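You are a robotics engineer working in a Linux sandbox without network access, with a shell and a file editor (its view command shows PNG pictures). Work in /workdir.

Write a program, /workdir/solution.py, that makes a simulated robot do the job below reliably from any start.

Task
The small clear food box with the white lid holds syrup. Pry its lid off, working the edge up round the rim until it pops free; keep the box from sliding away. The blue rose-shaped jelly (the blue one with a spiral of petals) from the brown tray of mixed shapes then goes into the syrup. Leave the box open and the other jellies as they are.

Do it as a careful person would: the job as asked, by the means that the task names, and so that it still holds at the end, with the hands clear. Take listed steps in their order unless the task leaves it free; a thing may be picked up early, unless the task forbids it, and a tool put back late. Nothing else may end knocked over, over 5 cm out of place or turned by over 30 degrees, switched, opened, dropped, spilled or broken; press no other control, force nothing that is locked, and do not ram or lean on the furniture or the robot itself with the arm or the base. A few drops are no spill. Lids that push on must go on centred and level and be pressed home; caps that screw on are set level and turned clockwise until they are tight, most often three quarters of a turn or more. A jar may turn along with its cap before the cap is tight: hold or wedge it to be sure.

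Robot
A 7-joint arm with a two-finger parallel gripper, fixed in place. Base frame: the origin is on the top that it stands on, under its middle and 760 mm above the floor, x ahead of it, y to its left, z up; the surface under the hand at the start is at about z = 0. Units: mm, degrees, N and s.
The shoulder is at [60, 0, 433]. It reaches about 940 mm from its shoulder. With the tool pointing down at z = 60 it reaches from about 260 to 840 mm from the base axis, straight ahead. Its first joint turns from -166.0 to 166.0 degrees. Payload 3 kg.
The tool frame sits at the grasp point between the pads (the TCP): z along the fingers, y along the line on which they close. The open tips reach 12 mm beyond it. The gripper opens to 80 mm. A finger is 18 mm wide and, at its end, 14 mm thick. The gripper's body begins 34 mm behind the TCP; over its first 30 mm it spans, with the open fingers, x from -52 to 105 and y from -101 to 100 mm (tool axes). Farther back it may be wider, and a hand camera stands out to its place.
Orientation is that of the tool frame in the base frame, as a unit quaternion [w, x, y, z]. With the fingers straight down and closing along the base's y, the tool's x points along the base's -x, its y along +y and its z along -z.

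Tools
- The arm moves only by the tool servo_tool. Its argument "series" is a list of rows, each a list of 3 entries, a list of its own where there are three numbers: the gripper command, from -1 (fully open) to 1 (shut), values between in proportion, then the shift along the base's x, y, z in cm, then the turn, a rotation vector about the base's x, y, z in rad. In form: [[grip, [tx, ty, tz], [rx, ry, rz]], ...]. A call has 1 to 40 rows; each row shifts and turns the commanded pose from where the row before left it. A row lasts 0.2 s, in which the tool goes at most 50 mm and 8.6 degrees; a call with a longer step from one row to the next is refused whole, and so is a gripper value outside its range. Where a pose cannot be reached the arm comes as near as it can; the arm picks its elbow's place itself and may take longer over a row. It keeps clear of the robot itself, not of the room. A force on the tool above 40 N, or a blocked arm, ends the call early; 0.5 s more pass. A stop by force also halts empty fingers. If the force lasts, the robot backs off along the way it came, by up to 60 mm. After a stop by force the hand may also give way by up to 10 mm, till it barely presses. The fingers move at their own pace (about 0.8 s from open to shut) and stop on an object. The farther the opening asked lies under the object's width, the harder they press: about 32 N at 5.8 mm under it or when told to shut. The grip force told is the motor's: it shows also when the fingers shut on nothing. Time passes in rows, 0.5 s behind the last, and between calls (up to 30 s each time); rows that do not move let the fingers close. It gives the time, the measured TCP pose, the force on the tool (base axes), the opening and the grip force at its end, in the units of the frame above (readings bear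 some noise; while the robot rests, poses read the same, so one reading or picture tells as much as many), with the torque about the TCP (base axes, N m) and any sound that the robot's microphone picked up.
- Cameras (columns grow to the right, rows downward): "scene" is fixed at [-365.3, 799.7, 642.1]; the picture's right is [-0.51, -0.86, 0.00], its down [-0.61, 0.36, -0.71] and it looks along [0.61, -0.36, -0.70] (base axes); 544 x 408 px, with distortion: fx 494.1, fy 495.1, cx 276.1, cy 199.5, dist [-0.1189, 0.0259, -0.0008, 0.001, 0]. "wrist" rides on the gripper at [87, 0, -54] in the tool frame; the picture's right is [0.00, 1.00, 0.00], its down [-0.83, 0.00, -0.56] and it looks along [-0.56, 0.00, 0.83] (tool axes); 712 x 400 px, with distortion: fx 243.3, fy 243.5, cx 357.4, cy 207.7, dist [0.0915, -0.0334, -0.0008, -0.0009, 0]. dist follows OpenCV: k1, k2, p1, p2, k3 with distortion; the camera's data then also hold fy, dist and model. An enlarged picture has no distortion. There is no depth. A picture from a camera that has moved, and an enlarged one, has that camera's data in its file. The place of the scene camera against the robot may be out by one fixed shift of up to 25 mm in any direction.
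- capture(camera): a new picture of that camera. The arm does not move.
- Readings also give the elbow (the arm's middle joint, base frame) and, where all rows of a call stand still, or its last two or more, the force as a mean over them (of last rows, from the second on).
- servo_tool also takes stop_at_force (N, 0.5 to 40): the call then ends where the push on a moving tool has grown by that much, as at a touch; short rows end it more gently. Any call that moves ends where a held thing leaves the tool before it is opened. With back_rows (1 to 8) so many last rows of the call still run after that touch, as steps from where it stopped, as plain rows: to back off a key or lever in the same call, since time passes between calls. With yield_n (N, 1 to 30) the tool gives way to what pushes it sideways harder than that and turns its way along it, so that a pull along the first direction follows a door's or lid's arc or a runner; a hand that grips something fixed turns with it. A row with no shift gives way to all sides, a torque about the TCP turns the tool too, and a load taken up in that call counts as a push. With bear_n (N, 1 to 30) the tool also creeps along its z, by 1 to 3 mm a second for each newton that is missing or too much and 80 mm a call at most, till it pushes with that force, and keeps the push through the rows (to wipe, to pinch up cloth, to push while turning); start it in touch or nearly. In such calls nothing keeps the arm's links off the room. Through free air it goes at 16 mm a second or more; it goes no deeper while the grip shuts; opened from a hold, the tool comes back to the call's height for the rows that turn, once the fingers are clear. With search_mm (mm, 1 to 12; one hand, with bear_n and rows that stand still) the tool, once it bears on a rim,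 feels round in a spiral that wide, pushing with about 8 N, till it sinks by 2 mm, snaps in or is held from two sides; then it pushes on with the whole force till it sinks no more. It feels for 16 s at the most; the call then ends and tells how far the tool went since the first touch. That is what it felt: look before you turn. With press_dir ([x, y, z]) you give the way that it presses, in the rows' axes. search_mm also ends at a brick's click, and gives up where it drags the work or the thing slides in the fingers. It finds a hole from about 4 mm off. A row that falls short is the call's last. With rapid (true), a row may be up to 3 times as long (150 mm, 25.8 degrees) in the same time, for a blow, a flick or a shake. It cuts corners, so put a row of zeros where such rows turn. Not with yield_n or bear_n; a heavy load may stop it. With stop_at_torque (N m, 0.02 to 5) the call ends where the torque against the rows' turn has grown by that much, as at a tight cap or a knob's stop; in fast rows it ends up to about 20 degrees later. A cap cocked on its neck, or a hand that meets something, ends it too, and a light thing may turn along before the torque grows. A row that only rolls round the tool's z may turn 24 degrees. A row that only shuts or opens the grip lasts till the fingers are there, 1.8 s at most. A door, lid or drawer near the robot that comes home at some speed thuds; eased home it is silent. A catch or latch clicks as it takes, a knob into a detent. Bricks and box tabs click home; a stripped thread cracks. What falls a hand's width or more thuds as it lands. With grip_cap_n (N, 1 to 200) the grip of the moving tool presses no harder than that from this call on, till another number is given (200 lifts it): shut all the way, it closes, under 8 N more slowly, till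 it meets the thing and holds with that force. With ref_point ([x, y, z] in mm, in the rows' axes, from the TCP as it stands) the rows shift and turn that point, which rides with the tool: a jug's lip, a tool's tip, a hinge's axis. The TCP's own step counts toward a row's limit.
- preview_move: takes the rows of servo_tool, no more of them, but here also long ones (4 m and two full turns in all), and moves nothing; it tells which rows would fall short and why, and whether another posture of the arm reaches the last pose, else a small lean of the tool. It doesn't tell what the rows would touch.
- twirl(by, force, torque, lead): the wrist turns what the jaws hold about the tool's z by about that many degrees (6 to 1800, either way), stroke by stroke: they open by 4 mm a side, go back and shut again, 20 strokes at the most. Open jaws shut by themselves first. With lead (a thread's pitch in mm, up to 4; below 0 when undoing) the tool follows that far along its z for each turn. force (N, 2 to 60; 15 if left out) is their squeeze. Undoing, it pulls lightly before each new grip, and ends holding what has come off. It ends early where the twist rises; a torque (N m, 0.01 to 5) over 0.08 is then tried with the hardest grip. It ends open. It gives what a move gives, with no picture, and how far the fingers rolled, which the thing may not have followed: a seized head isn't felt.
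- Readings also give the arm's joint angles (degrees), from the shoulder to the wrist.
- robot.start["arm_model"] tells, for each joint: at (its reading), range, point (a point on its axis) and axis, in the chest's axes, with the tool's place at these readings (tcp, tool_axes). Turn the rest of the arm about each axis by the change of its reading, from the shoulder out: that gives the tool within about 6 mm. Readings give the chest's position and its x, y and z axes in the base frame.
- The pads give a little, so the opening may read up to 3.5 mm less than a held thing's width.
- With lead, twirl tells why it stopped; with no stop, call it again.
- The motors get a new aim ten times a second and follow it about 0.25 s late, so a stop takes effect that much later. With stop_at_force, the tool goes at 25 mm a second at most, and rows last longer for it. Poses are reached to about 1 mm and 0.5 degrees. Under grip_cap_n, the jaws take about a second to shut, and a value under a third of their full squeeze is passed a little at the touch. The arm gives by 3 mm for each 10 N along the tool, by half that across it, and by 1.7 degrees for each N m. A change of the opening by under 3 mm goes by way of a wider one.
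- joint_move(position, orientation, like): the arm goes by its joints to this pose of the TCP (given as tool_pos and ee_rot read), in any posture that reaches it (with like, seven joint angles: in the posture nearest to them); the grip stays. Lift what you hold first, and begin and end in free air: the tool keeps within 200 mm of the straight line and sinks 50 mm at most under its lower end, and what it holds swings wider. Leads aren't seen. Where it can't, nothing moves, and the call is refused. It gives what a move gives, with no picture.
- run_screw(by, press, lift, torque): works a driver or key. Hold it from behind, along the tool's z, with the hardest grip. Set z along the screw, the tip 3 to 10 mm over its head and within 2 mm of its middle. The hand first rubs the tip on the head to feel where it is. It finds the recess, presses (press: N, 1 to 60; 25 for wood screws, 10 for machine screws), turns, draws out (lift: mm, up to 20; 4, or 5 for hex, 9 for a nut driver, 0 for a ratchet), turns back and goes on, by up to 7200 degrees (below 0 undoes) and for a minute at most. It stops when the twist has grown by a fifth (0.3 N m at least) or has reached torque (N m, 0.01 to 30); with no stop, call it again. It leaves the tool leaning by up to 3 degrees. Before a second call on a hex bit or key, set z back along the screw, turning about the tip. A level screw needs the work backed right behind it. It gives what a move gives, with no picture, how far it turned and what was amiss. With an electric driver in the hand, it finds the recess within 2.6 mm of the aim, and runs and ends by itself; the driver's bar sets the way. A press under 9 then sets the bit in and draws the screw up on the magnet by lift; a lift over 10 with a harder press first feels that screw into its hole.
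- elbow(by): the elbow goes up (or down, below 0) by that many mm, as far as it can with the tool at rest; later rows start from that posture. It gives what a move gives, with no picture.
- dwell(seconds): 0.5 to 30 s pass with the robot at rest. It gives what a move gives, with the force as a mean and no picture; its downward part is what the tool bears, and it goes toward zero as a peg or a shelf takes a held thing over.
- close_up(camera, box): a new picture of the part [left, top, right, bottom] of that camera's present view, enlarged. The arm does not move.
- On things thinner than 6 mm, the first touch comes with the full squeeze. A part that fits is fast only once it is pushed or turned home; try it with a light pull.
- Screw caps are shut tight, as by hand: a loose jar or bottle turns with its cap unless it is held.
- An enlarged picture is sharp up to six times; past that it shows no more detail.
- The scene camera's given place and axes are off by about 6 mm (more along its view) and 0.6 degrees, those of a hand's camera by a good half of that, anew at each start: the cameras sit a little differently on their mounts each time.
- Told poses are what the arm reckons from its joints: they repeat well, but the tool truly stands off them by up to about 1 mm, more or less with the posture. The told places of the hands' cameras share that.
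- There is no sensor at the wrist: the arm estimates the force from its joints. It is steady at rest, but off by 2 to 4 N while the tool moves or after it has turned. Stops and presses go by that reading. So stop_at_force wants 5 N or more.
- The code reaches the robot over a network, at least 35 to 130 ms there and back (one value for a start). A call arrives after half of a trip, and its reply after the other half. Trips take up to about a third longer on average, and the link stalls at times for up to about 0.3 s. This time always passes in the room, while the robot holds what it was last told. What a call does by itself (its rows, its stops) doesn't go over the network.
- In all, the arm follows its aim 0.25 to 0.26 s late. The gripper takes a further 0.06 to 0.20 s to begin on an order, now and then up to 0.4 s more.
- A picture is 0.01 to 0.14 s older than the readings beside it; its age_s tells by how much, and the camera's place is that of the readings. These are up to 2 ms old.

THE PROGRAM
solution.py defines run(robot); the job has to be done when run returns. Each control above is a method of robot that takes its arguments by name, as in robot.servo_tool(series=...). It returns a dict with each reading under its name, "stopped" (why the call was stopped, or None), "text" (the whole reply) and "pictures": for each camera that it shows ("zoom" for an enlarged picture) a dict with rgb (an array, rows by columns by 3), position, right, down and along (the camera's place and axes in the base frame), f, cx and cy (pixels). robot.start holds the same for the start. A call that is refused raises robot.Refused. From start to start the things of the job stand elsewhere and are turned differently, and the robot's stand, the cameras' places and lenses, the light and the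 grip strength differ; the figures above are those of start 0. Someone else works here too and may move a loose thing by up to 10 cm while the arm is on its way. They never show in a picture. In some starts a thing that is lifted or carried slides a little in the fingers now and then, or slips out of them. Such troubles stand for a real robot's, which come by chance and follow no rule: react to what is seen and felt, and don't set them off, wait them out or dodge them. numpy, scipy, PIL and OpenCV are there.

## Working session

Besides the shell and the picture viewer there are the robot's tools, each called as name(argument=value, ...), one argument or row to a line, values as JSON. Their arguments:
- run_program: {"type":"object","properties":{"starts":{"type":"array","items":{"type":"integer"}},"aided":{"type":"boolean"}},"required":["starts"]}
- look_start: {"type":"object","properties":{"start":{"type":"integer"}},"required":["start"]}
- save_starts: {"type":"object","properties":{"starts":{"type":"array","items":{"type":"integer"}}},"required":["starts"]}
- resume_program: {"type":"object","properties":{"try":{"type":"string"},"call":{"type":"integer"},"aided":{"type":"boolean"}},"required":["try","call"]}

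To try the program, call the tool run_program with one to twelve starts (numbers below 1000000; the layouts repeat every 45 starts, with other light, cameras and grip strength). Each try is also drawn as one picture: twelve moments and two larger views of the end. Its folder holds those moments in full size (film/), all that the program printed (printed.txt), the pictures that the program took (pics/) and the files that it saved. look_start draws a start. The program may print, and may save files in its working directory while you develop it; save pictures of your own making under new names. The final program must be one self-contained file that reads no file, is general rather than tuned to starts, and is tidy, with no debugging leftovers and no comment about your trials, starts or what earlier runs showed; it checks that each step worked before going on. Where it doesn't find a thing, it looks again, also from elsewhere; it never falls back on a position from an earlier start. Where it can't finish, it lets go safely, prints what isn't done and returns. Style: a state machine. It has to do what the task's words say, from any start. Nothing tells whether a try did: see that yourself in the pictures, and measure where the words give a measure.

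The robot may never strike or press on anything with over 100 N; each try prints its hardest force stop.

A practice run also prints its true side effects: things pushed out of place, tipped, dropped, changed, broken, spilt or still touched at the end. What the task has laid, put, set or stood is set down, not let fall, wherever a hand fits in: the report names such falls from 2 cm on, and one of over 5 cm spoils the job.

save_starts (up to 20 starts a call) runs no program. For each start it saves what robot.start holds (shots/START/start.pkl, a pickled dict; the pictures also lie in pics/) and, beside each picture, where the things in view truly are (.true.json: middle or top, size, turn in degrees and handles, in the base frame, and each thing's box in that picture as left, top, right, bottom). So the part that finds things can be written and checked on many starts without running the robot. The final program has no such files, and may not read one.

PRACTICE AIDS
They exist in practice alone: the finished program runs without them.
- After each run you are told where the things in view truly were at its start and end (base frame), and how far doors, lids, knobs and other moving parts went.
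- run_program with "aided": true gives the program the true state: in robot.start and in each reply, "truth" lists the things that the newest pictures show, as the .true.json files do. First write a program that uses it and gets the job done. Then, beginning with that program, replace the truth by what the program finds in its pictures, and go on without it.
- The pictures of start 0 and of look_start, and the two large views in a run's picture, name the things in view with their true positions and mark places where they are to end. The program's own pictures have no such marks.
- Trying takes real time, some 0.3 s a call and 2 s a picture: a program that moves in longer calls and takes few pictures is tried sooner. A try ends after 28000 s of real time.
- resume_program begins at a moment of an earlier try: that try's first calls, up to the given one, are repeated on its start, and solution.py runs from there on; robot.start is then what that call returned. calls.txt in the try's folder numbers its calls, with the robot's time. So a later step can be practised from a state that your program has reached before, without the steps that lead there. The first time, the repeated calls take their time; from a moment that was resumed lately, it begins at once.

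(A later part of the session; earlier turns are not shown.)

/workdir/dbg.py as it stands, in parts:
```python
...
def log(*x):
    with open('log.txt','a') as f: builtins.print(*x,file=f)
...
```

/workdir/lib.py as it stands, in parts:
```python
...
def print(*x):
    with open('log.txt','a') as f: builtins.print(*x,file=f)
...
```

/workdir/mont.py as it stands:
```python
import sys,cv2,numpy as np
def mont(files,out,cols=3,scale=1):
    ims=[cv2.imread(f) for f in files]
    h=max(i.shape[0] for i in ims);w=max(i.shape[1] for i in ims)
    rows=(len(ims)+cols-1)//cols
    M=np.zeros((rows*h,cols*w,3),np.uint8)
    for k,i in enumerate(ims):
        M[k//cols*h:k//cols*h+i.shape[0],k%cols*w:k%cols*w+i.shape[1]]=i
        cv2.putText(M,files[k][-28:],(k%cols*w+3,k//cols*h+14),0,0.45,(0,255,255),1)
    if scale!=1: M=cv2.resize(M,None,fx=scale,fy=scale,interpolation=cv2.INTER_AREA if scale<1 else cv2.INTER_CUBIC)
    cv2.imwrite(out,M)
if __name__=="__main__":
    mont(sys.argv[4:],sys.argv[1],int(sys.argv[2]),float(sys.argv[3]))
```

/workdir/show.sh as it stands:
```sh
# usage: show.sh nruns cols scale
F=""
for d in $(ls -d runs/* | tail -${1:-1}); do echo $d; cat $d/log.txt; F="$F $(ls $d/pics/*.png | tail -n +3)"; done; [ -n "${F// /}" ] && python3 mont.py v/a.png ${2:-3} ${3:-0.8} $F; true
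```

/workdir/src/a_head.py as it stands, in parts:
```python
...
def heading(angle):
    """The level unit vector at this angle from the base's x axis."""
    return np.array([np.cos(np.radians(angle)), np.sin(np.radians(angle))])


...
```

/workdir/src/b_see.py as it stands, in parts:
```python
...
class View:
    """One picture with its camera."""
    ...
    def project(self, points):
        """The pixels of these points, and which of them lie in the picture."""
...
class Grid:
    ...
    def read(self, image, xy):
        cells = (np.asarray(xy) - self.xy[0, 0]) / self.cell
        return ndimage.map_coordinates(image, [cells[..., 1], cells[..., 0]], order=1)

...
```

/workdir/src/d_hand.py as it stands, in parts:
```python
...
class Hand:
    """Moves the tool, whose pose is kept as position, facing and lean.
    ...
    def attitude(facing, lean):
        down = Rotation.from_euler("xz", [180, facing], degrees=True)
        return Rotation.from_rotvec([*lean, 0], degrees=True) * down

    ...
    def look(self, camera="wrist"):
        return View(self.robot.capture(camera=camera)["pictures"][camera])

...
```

View /workdir/v/b.png

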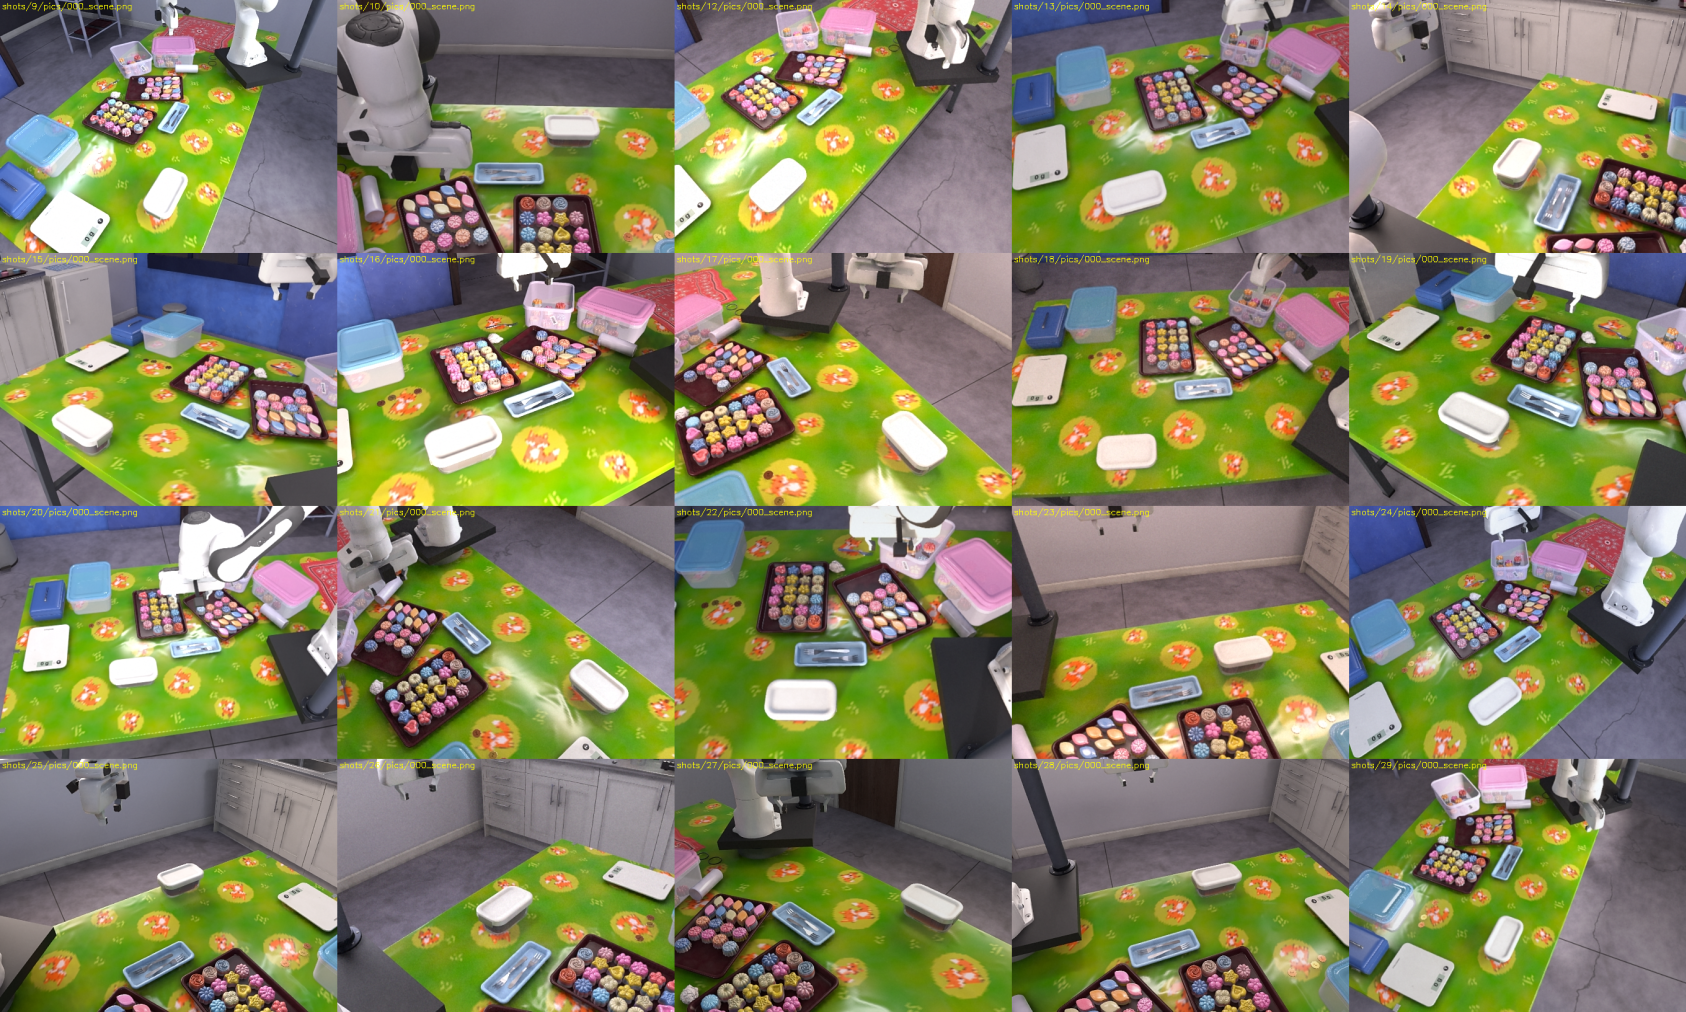

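View /workdir/v/c.png

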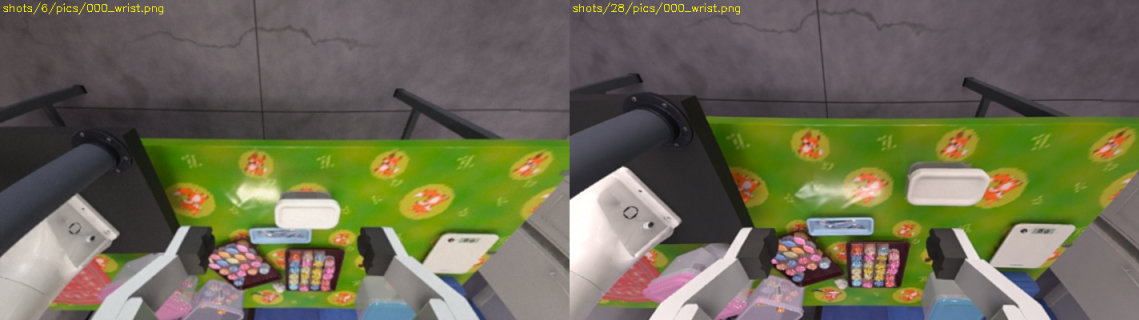

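```bash
cd /workdir; cat > e4.py <<'E'
def run(robot):
    h=Hand(robot)
    for p,f,l in (([520,300,450],0,50),([300,600,450],45,55),([560,-100,450],-30,55)):
        x,y,z,w=h.attitude(f,l*heading(f+90)).as_quat().tolist()
        try:
            r=robot.joint_move(position=list(map(float,p)),orientation=[w,x,y,z]); log(r['joint angles']); h.reading=r; h.look()
        except robot.Refused as e: log('refused',e)
E
cat src/a_head.py src/b_see.py src/d_hand.py dbg.py e4.py > solution.py
```

```text
(no output)
```

run_program(
  starts=[23],
  aided=true,
)

```text
start 23: the program ran to its end; ended at 8 s after 5 calls; force stops 0; side effects: none; picture: runs/016_start23/film.png
truly, at the start (base frame, mm): food box middle [91.0, 780.0, 30.0], turned -90.0 degrees; rose jelly middle [258.0, 667.0, 13.0]
truly, at the end (base frame, mm): food box middle [91.0, 780.0, 30.0], turned -90.0 degrees; rose jelly middle [258.0, 667.0, 13.0]; order box lid middle [381.0, 76.0, 110.0], turned -62.0 degrees; box lid middle [379.0, 81.0, 98.0], turned -64.0 degrees
```

```bash
cd /workdir; bash show.sh 1 2 1
```

```text
runs/016_start23
[-18.3, 50.9, 68.4, 74.9, -8.0, 117.2, -126.1]
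refused it found no way there; nothing moved
[-48.6, 36.4, 43.9, 77.5, 0.5, 125.1, -149.1]
```

View /workdir/v/a.png

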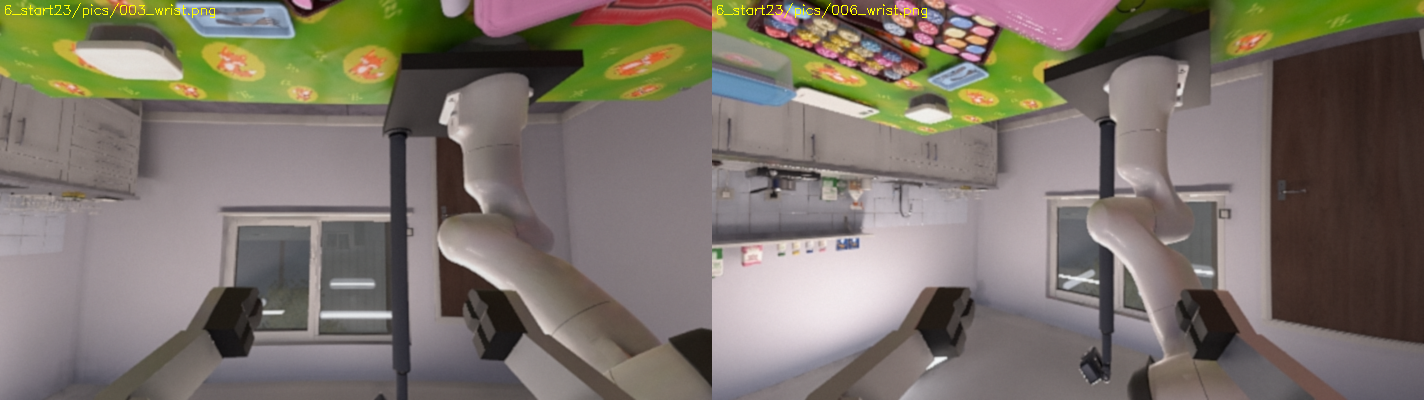

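```bash
cd /workdir; cat > tools.py <<'E'
import json,glob,pickle,time,sys,os
import cv2,numpy as np
np.set_printoptions(precision=1, suppress=True, linewidth=200)
def load(png):
    d=json.load(open(png[:-4]+'.json')); d['rgb']=cv2.imread(png)[:,:,::-1].copy(); return d
def ray(d,u,v):
    K=np.array([[d['f'],0,d['cx']],[0,d.get('fy',d['f']),d['cy']],[0,0,1]])
    x,y=cv2.undistortPoints(np.array([[[u,v]]],float),K,np.array(d.get('dist',[0]*5),float))[0,0]
    r=x*np.array(d['right'])+y*np.array(d['down'])+np.array(d['along']); return np.array(d['position']),r/np.linalg.norm(r)
def tri(rays):
    A=sum(np.eye(3)-np.outer(r,r) for o,r in rays); b=sum((np.eye(3)-np.outer(r,r))@o for o,r in rays); return np.linalg.solve(A,b)
def onz(d,u,v,z):
    o,r=ray(d,u,v); return o+r*(z-o[2])/r[2]
E
python3 - <<'E'
exec(open('tools.py').read())
a=load('runs/016_start23/pics/003_wrist.png');b=load('runs/016_start23/pics/006_wrist.png')
print(tri([ray(a,398,132),ray(b,395,121)]),tri([ray(a,402,372),ray(b,394,331)]))
print('corner',tri([ray(a,400,68),ray(b,333,82)]),tri([ray(a,583,66),ray(b,497,33)]))
for u,v in((395,381),(368,364),(384,385),(380,347)):
    o,r=ray(b,u,v); print(o+r*(-115-o[0])/r[0])
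for s,u,v in((2,124,108),(6,140,165),(4,478,200),(5,385,95)):
    print(onz(load(f'shots/{s}/pics/000_scene.png'),u,v,105))
E
```

```text
[-156.   166.    95.5] [-155.2  171.9  817.6]
corner [143.  212.6  88.5] [ 149.7 -136.4  102.2]
[-115.   153.7  944.8]
[-115.   249.9  923.6]
[-115.   191.7  969.9]
[-115.   205.   856.7]
[-246.2  123.4  105. ]
[-177.7  174.   105. ]
[-140.2  152.   105. ]
[-139.9  135.2  105. ]
```

```bash
cd /workdir; cat > t_mast.py <<'E'
exec(open('tools.py').read()); exec(open('src/a_head.py').read()+open('src/b_see.py').read())
fs=[]
for s,c in((2,'scene'),(6,'scene'),(4,'scene'),(9,'scene'),(6,'wrist'),(14,'wrist'),(26,'wrist'),(28,'wrist')):
    d=load(f'shots/{s}/pics/000_{c}.png'); v=View(d); im=d['rgb'][:,:,::-1].copy()
    for P in [[-155,165,z] for z in range(100,600,50)]+[[150,210,100],[150,-140,100],[-200,210,100]]:
        u,ok=v.project(np.array(P,float))
        if ok: cv2.circle(im,tuple(int(x) for x in u),3,(0,0,255),-1)
    cv2.imwrite(f'v/m{s}{c}.png',im[:,:544]); fs.append(f'v/m{s}{c}.png')
from mont import mont; mont(fs,'v/a.png',4,0.7)
E
python3 t_mast.py
```

```text
(no output)
```

View /workdir/v/a.png

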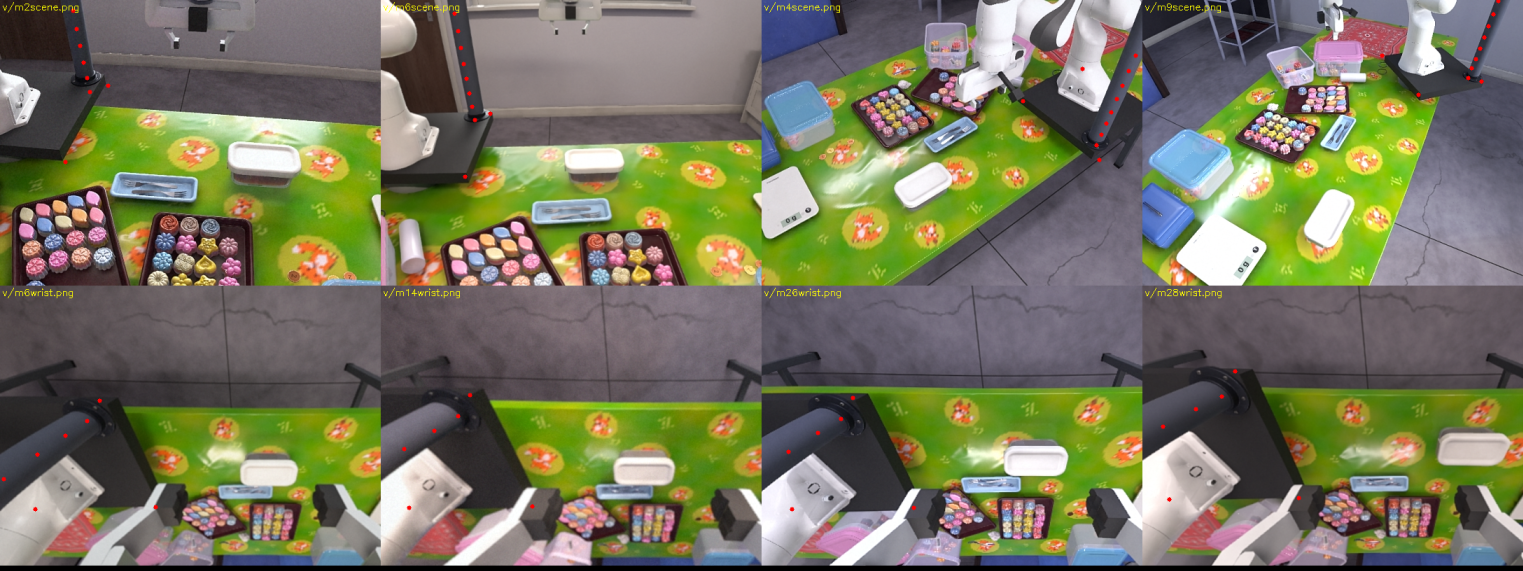

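```bash
cd /workdir; cat > t_plan.py <<'E'
exec(open('tools.py').read())
from scipy.spatial.transform import Rotation as Rot
from scipy.optimize import minimize
s=pickle.load(open('shots/0/start.pkl','rb')); M=s['arm_model']; ch=np.array(s['chest position'])
P=np.array(M['point']);A=np.array(M['axis']);at=np.array(M['at']);tcp=np.array(M['tcp']);T=np.array(M['tool_axes']); rng=np.array(M['range'])
def seg(a,b,n): return list(np.linspace(a,b,n))
f0=P[4]-384*A[4]
tool=lambda x,y,z: tcp+np.array([x,y,z])@T
links={1:[(p,65) for p in seg(P[1],P[2],4)[1:]],2:[(P[3],90)],3:[(p,65) for p in seg(f0,P[4],6)],5:[(P[5],85),(tool(0,0,-207),65),(tool(0,0,-260),50),(tool(0,0,-130),50)],
 6:[(tool(0,y,-60),45) for y in(-70,0,70)]+[(tool(87,0,-54),35),(tool(0,45,0),20),(tool(0,-45,0),20),(tool(0,0,0),1)]}
def fk(Q):
    Q=np.atleast_2d(Q); n=len(Q); R=np.tile(np.eye(3),(n,1,1)); t=np.zeros((n,3)); out=[];rad=[];idx=[]
    for i in range(7):
        Ri=Rot.from_rotvec(np.radians(Q[:,i]-at[i])[:,None]*A[i]).as_matrix()
        t=t+np.einsum('nij,nj->ni',R,P[i]-Ri@P[i]); R=R@Ri
        for p,r in links.get(i,[]): out.append(R@p+t+ch); rad.append(r); idx.append(i)
    return np.stack(out,1),np.array(rad),np.array(idx),R@T.T
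def clear(Q):
    X,r,idx,_=fk(Q)
    mast=np.sqrt((X[...,0]+160)**2+(X[...,1]-168)**2+np.maximum(0,X[...,2]-1020)**2)-25-r
    cam=np.linalg.norm(X-[-130,220,950],axis=-1)-80-r
    col=np.sqrt((X[...,0]-60)**2+X[...,1]**2+np.maximum(0,X[...,2]-433)**2)-120-r
    selfc=np.linalg.norm(X[:,idx==6][:,:,None]-X[:,:8][:,None],axis=-1)-r[idx==6][:,None]-r[:8]
    return np.minimum(mast,cam).min(1),np.minimum(col[:,idx>=5].min(1),selfc.min((1,2))+40),X
if __name__=='__main__':
    starts=[np.array(pickle.load(open(f'shots/{i}/start.pkl','rb'))['joint angles']) for i in(6,14)]
    print(clear(starts)[0],fk(starts)[0][:,-1])
    goal=np.array([75,15,0,115,0,50,0.])
    def path(W,s0,n=12):
        K=[s0,*W,goal]; return np.vstack([np.linspace(K[i],K[i+1],n,endpoint=False) for i in range(len(K)-1)]+[goal]),np.array(K)
    def cost(x):
        W=x.reshape(-1,7); Q,K=path(W,starts[0]); m,c,X=clear(Q)
        need=np.minimum(60,m[0]+12*np.arange(len(Q)))
        return (np.diff(K,axis=0)**2*[1,1,1,1,.3,.3,.1]).sum()/300+(np.diff(X[:,-1],axis=0)**2).sum()/2000+(np.maximum(0,need-m)**2).sum()/5+(np.maximum(0,60-c)**2).sum()/5+(np.maximum(0,330-X[:,-1,2])**2).sum()/50+(np.maximum(0,-400-X[...,0])**2).sum()/50+(np.maximum(0,X[...,2]-1100)**2).sum()/50
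    best=[]
    R=np.random.default_rng(0)
    inits=[[[12,0,140,100,0,80,60],[12,50,140,100,0,60,40],[30,40,60,100,0,60,20]],[[60,-40,90,100,20,100,60],[130,-45,30,100,0,120,20],[110,-45,0,100,0,120,0]],[[12,-20,120,60,20,120,60],[30,10,90,30,0,150,20],[50,15,40,60,0,110,0]]]
    for k in range(6):
        x0=np.array(inits[k%3],float)+R.normal(0,10*(k>2),(3,7))
        r=minimize(cost,x0.ravel(),method='L-BFGS-B',bounds=[(a+10,b-10) for a,b in rng]*3,options=dict(maxiter=300))
        W=r.x.reshape(-1,7); Q,K=path(W,starts[0]); m,c,X=clear(Q)
        print(round(r.fun),np.round(W).astype(int).tolist(),'tcp',np.round(fk(W)[0][:,-1]).tolist(),m[6:].min().round(),c.min().round(),X.min((0,1)),X.max((0,1)))
E
python3 t_plan.py
```

```text
[ 6.8 19.1] [[-259.7  495.7  360.6]
 [-244.7  503.1  354.4]]
7687 [[154, -89, 130, 144, -118, 150, 48], [-137, 12, -154, 158, -122, 123, -31], [17, 17, 31, 101, 16, 77, 22]] tcp [[87.0, -438.0, 321.0], [361.0, 282.0, 592.0], [423.0, 464.0, 417.0]] -39.0 54.0 [-510.2 -556.9  175.2] [681.7 594.7 881. ]
3457 [[36, 88, -91, 136, -84, 149, 47], [154, -72, 154, 58, -52, 136, 18], [32, -74, -20, 87, -17, 135, 5]] tcp [[373.0, -140.0, 625.0], [368.0, -487.0, 332.0], [70.0, -218.0, 824.0]] 8.0 56.0 [-434.8 -756.6  181.7] [ 611.8  624.1 1102.3]
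79 [[64, -85, 49, 115, 39, 118, 49], [82, -73, 5, 114, 13, 131, 2], [81, -28, -5, 121, 1, 101, 18]] tcp [[-308.0, 104.0, 578.0], [-9.0, 33.0, 752.0], [146.0, 336.0, 594.0]] 60.0 67.0 [-401.3 -336.6  326.3] [ 282.1  594.3 1009.4]
1405 [[26, 89, -112, 88, 100, 150, 43], [49, 53, -71, 90, 62, 128, 42], [66, 23, -33, 96, 28, 92, 17]] tcp [[617.0, -140.0, 402.0], [585.0, 109.0, 365.0], [463.0, 396.0, 390.0]] 147.0 59.0 [-346.7 -345.3  308.9] [746.1 607.1 835.2]
79 [[63, -86, 50, 115, 38, 122, 57], [80, -73, 5, 116, 16, 134, -4], [79, -29, -4, 122, 4, 103, -8]] tcp [[-296.0, 101.0, 566.0], [-19.0, 26.0, 737.0], [140.0, 324.0, 593.0]] 60.0 61.0 [-402.2 -334.1  326.3] [282.1 594.3 996.1]
1420 [[21, 89, -108, 71, 23, 150, 43], [59, 49, -66, 84, -15, 130, 43], [71, 23, -30, 93, -2, 95, 8]] tcp [[481.0, -213.0, 476.0], [529.0, 5.0, 492.0], [469.0, 365.0, 399.0]] 147.0 58.0 [-346.7 -333.9  285.2] [761.3 604.3 859.8]
```

```bash
cd /workdir && ls && cat src/a_head.py && cat src/b_see.py
```

```text
dbg.py
e1.py
e2.py
e3.py
e4.py
lib.py
mont.py
pics
runs
shots
show.sh
solution.py
src
start0
t_lid.py
t_mast.py
t_plan.py
tools.py
v
"""Pry the lid off the syrup box and set the blue rose jelly into the syrup.

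Lengths are in mm, angles in degrees and forces in N, all in the base frame.
"""
from dataclasses import dataclass

import cv2
import numpy as np
from scipy import ndimage
from scipy.spatial.transform import Rotation

UP = np.array([0.0, 0.0, 1.0])

# The lid, as it sits on the box: a raised edge round a sunken middle, a skirt below.
LID_LENGTH, LID_WIDTH, LID_CORNER = 170.0, 98.0, 30.0
LID_TOP, LID_SHOULDER, LID_PANEL, LID_HEM = 68.0, 65.0, 64.0, 51.0
LID_EDGE = 11.0
LID_FLAP = 58.0

# The box and the surface of the syrup in it.
BOX_LENGTH, BOX_WIDTH, BOX_TOP, BOX_FLOOR = 162.0, 90.0, 61.0, 5.0
SYRUP_LENGTH, SYRUP_WIDTH, SYRUP_TOP = 140.0, 70.0, 47.0

# A jelly on its tray.
JELLY_RADIUS, JELLY_FACE, JELLY_TOP = 19.0, 24.0, 27.0
TRAY_FLOOR, TRAY_RIM = 4.0, 17.0

# The hand.
TIP = 12.0
FINGER_WIDTH, FINGER_THICKNESS = 19.0, 15.0
CAMERA_OUT = 87.0


# ---------------------------------------------------------------- geometry

def heading(angle):
    """The level unit vector at this angle from the base's x axis."""
    return np.array([np.cos(np.radians(angle)), np.sin(np.radians(angle))])


def angle_of(vector):
    return float(np.degrees(np.arctan2(vector[1], vector[0])))


def wrap(angle, period=360.0):
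    return (angle + period / 2) % period - period / 2


def distance(a, b):
    return float(np.linalg.norm(np.asarray(a) - np.asarray(b)))


def at_height(xy, z):
    xy = np.asarray(xy, float)
    return np.concatenate([xy, np.broadcast_to(z, xy.shape[:-1])[..., None]], axis=-1)


@dataclass
class Oblong:
    """Where the lid or the box stands; rise is how far it is above its usual height."""
    centre: np.ndarray
    yaw: float
    rise: float = 0.0
    score: float = 0.0

    @property
    def axes(self):
        return np.array([heading(self.yaw), heading(self.yaw + 90)])

    def point(self, along, across):
        return self.centre + np.array([along, across]) @ self.axes


# ------------------------------------------------------------------ seeing

class View:
    """One picture with its camera."""

    def __init__(self, picture):
        self.rgb = np.asarray(picture["rgb"], np.float32)
        self.eye = np.asarray(picture["position"], float)
        self.axes = np.array([picture[key] for key in ("right", "down", "along")], float)
        self.focal = np.array([picture["f"], picture.get("fy", picture["f"])])
        self.middle = np.array([picture["cx"], picture["cy"]])
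        self.dist = picture.get("dist", np.zeros(5))
        self.size = np.array(self.rgb.shape[1::-1])

    def project(self, points):
        """The pixels of these points, and which of them lie in the picture."""
        local = (points - self.eye) @ self.axes.T
        depth = np.maximum(local[..., 2], 1.0)
        x, y = local[..., 0] / depth, local[..., 1] / depth
        k1, k2, p1, p2, k3 = self.dist
        r2 = x * x + y * y
        gain = 1 + r2 * (k1 + r2 * (k2 + r2 * k3))
        bent = np.stack([x * gain + 2 * p1 * x * y + p2 * (r2 + 2 * x * x),
                         y * gain + p1 * (r2 + 2 * y * y) + 2 * p2 * x * y], axis=-1)
        pixels = bent * self.focal + self.middle
        in_lens = r2 < 1.3 * np.sum((np.maximum(self.middle, self.size - self.middle) / self.focal) ** 2)
        seen = in_lens & (depth > 1) & np.all((pixels >= 0) & (pixels <= self.size - 1), axis=-1)
        return pixels, seen

    def sample(self, points):
        """The colours at a two-dimensional array of points; black where they are out of view."""
        pixels, seen = self.project(points)
        pixels = np.where(seen[..., None], pixels, -9).astype(np.float32)
        return cv2.remap(self.rgb, pixels, None, cv2.INTER_LINEAR), seen

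    def pixel_size(self, point):
        return distance(point, self.eye) / self.focal[0]


class Grid:
    """A square patch of the table, as seen from straight above."""

    def __init__(self, centre, half, cell):
        steps = np.arange(-round(half / cell), round(half / cell) + 1) * cell
        self.cell = cell
        self.offsets = np.stack(np.meshgrid(steps, steps), axis=-1)
        self.xy = self.offsets + centre

    def paint(self, view, z):
        return view.sample(at_height(self.xy, z))

    def place(self, column_row):
        return self.xy[0, 0] + np.asarray(column_row) * self.cell

    def read(self, image, xy):
        cells = (np.asarray(xy) - self.xy[0, 0]) / self.cell
        return ndimage.map_coordinates(image, [cells[..., 1], cells[..., 0]], order=1)

    def disc(self, diameter):
        size = int(diameter / self.cell) | 1
        return cv2.getStructuringElement(cv2.MORPH_ELLIPSE, (size, size))

    def opened(self, mask, diameter):
        return cv2.morphologyEx(mask.astype(np.uint8), cv2.MORPH_OPEN, self.disc(diameter))

    def room(self, blocked):
        """The distance to the nearest blocked cell; negative inside what is blocked."""
        blocked = blocked.astype(np.uint8)
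        outside = cv2.distanceTransform(1 - blocked, cv2.DIST_L2, 5)
        inside = cv2.distanceTransform(blocked, cv2.DIST_L2, 5)
        return np.clip(outside - inside, -1e4, 1e4) * self.cell

    def oblongs(self, mask, least_area):
        """Each patch of the mask as (pose, length, width, share of its rectangle it fills)."""
        contours, _ = cv2.findContours(mask, cv2.RETR_LIST, cv2.CHAIN_APPROX_SIMPLE)
        for contour in contours:
            area = -cv2.contourArea(contour, oriented=True)
            if area * self.cell ** 2 < least_area:
                continue
            middle, (length, width), yaw = cv2.minAreaRect(contour)
            if length < width:
                length, width, yaw = width, length, yaw + 90
            yield (Oblong(self.place(middle), yaw), (length + 1) * self.cell,
                   (width + 1) * self.cell, area / (length * width))


def whole_table():
    return Grid(np.array([300.0, 0.0]), 1050, 3.0)


def lid_outline():
    """Points round the lid in its own axes, and their outward normals."""
    a, b = LID_LENGTH / 2 - LID_CORNER, LID_WIDTH / 2 - LID_CORNER
    corners = np.array([[a, b], [-a, b], [-a, -b], [a, -b], [a, b]])
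    cores, normals = [], []
    for side in range(4):
        for angle in np.linspace(0, 90, 9, endpoint=False):
            cores.append(corners[side])
            normals.append(heading(90 * side + angle))
        count = int(distance(corners[side], corners[side + 1]) / 5)
        cores.extend(np.linspace(corners[side], corners[side + 1], count, endpoint=False))
        normals.extend([heading(90 * side + 90)] * count)
    return np.array(cores) + LID_CORNER * np.array(normals), np.array(normals)


def fit_lid(view, guess):
    """Pull the lid's outline onto the edges in the picture; score is the share that fits."""
    local, local_normals = lid_outline()
    lid = Oblong(guess.centre.copy(), guess.yaw, guess.rise)
    pixel = view.pixel_size(at_height(lid.centre, LID_TOP))
    tolerance = max(1.5, 1.3 * pixel)
    for span in (16, 12, 8, 6, 5, 5):
        points, normals = lid.centre + local @ lid.axes, local_normals @ lid.axes
        slant = np.sum((points - view.eye[:2]) * normals, axis=1)
        heights = np.where(slant < 0, LID_HEM, LID_SHOULDER) + lid.rise
        behind_flap = (slant < 0) & (np.abs(local[:, 1]) < LID_FLAP / 2)
        shifts = np.arange(-span - pixel, span + pixel, 0.5)
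        probes = points[:, None] + shifts[None, :, None] * normals[:, None]
        colours, seen = view.sample(at_height(probes, heights[:, None]))
        whiteness = np.sqrt(colours.min(axis=2))
        fall = -ndimage.gaussian_filter1d(whiteness, max(1.0, 1.4 * pixel), axis=1, order=1)
        misses = shifts[fall.argmax(axis=1)]
        usable = seen.all(axis=1) & ~behind_flap
        edges = usable & (fall.max(axis=1) * max(pixel, 0.7) > 0.15)
        if edges.sum() < 20:
            return Oblong(lid.centre, lid.yaw)
        arms = points - lid.centre
        slopes = np.column_stack([normals,
                                  np.radians(arms[:, 0] * normals[:, 1] - arms[:, 1] * normals[:, 0]),
                                  slant / (view.eye[2] - heights)])
        change = np.zeros(4)
        for _ in range(6):
            weights = edges / (1 + ((misses - slopes @ change) / max(tolerance, span / 4)) ** 2) ** 2
            weighted = slopes.T * weights
            change = np.linalg.solve(weighted @ slopes + 0.05 * np.eye(4), weighted @ misses)
        lid = Oblong(lid.centre + change[:2], lid.yaw + change[2], lid.rise + change[3])
    fitting = edges & (np.abs(misses - slopes @ change) < tolerance)
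    face = lid.centre + (np.linspace(0.1, 0.8, 6)[:, None, None] * local) @ lid.axes
    colours, seen = view.sample(at_height(face, LID_PANEL + lid.rise))
    white = (colours.min(axis=2) > 0.7 * colours.max(axis=2)) & (colours.min(axis=2) > 70)
    lid.score = fitting.sum() / max(usable.sum(), 0.7 * len(local)) * white.sum() / max(seen.sum(), 1)
    return lid


def find_lids(view, grid):
    """All that looks like the lid in this part of the table, the best first."""
    colours, _ = grid.paint(view, LID_SHOULDER)
    whiteness = colours.min(axis=2)
    pale = whiteness > 0.72 * colours.max(axis=2)
    lids = []
    for level in range(80, 250, 15):
        mask = grid.opened(pale & (whiteness > level), 15)
        for guess, length, width, fill in grid.oblongs(mask, 5000):
            known = any(distance(guess.centre, lid.centre) < 30 and lid.score > 0.8 for lid in lids)
            if 115 < length < 220 and 60 < width < 150 and fill > 0.7 and not known:
                lids.append(fit_lid(view, guess))
    return best_apart([lid for lid in lids if lid.score > 0.4], 60)


def best_apart(finds, spacing):
    """The finds by falling score, without those that lie close to a better one."""
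    kept = []
    for find in sorted(finds, key=lambda find: -find.score):
        if all(distance(find.centre, other.centre) > spacing for other in kept):
            kept.append(find)
    return kept
```

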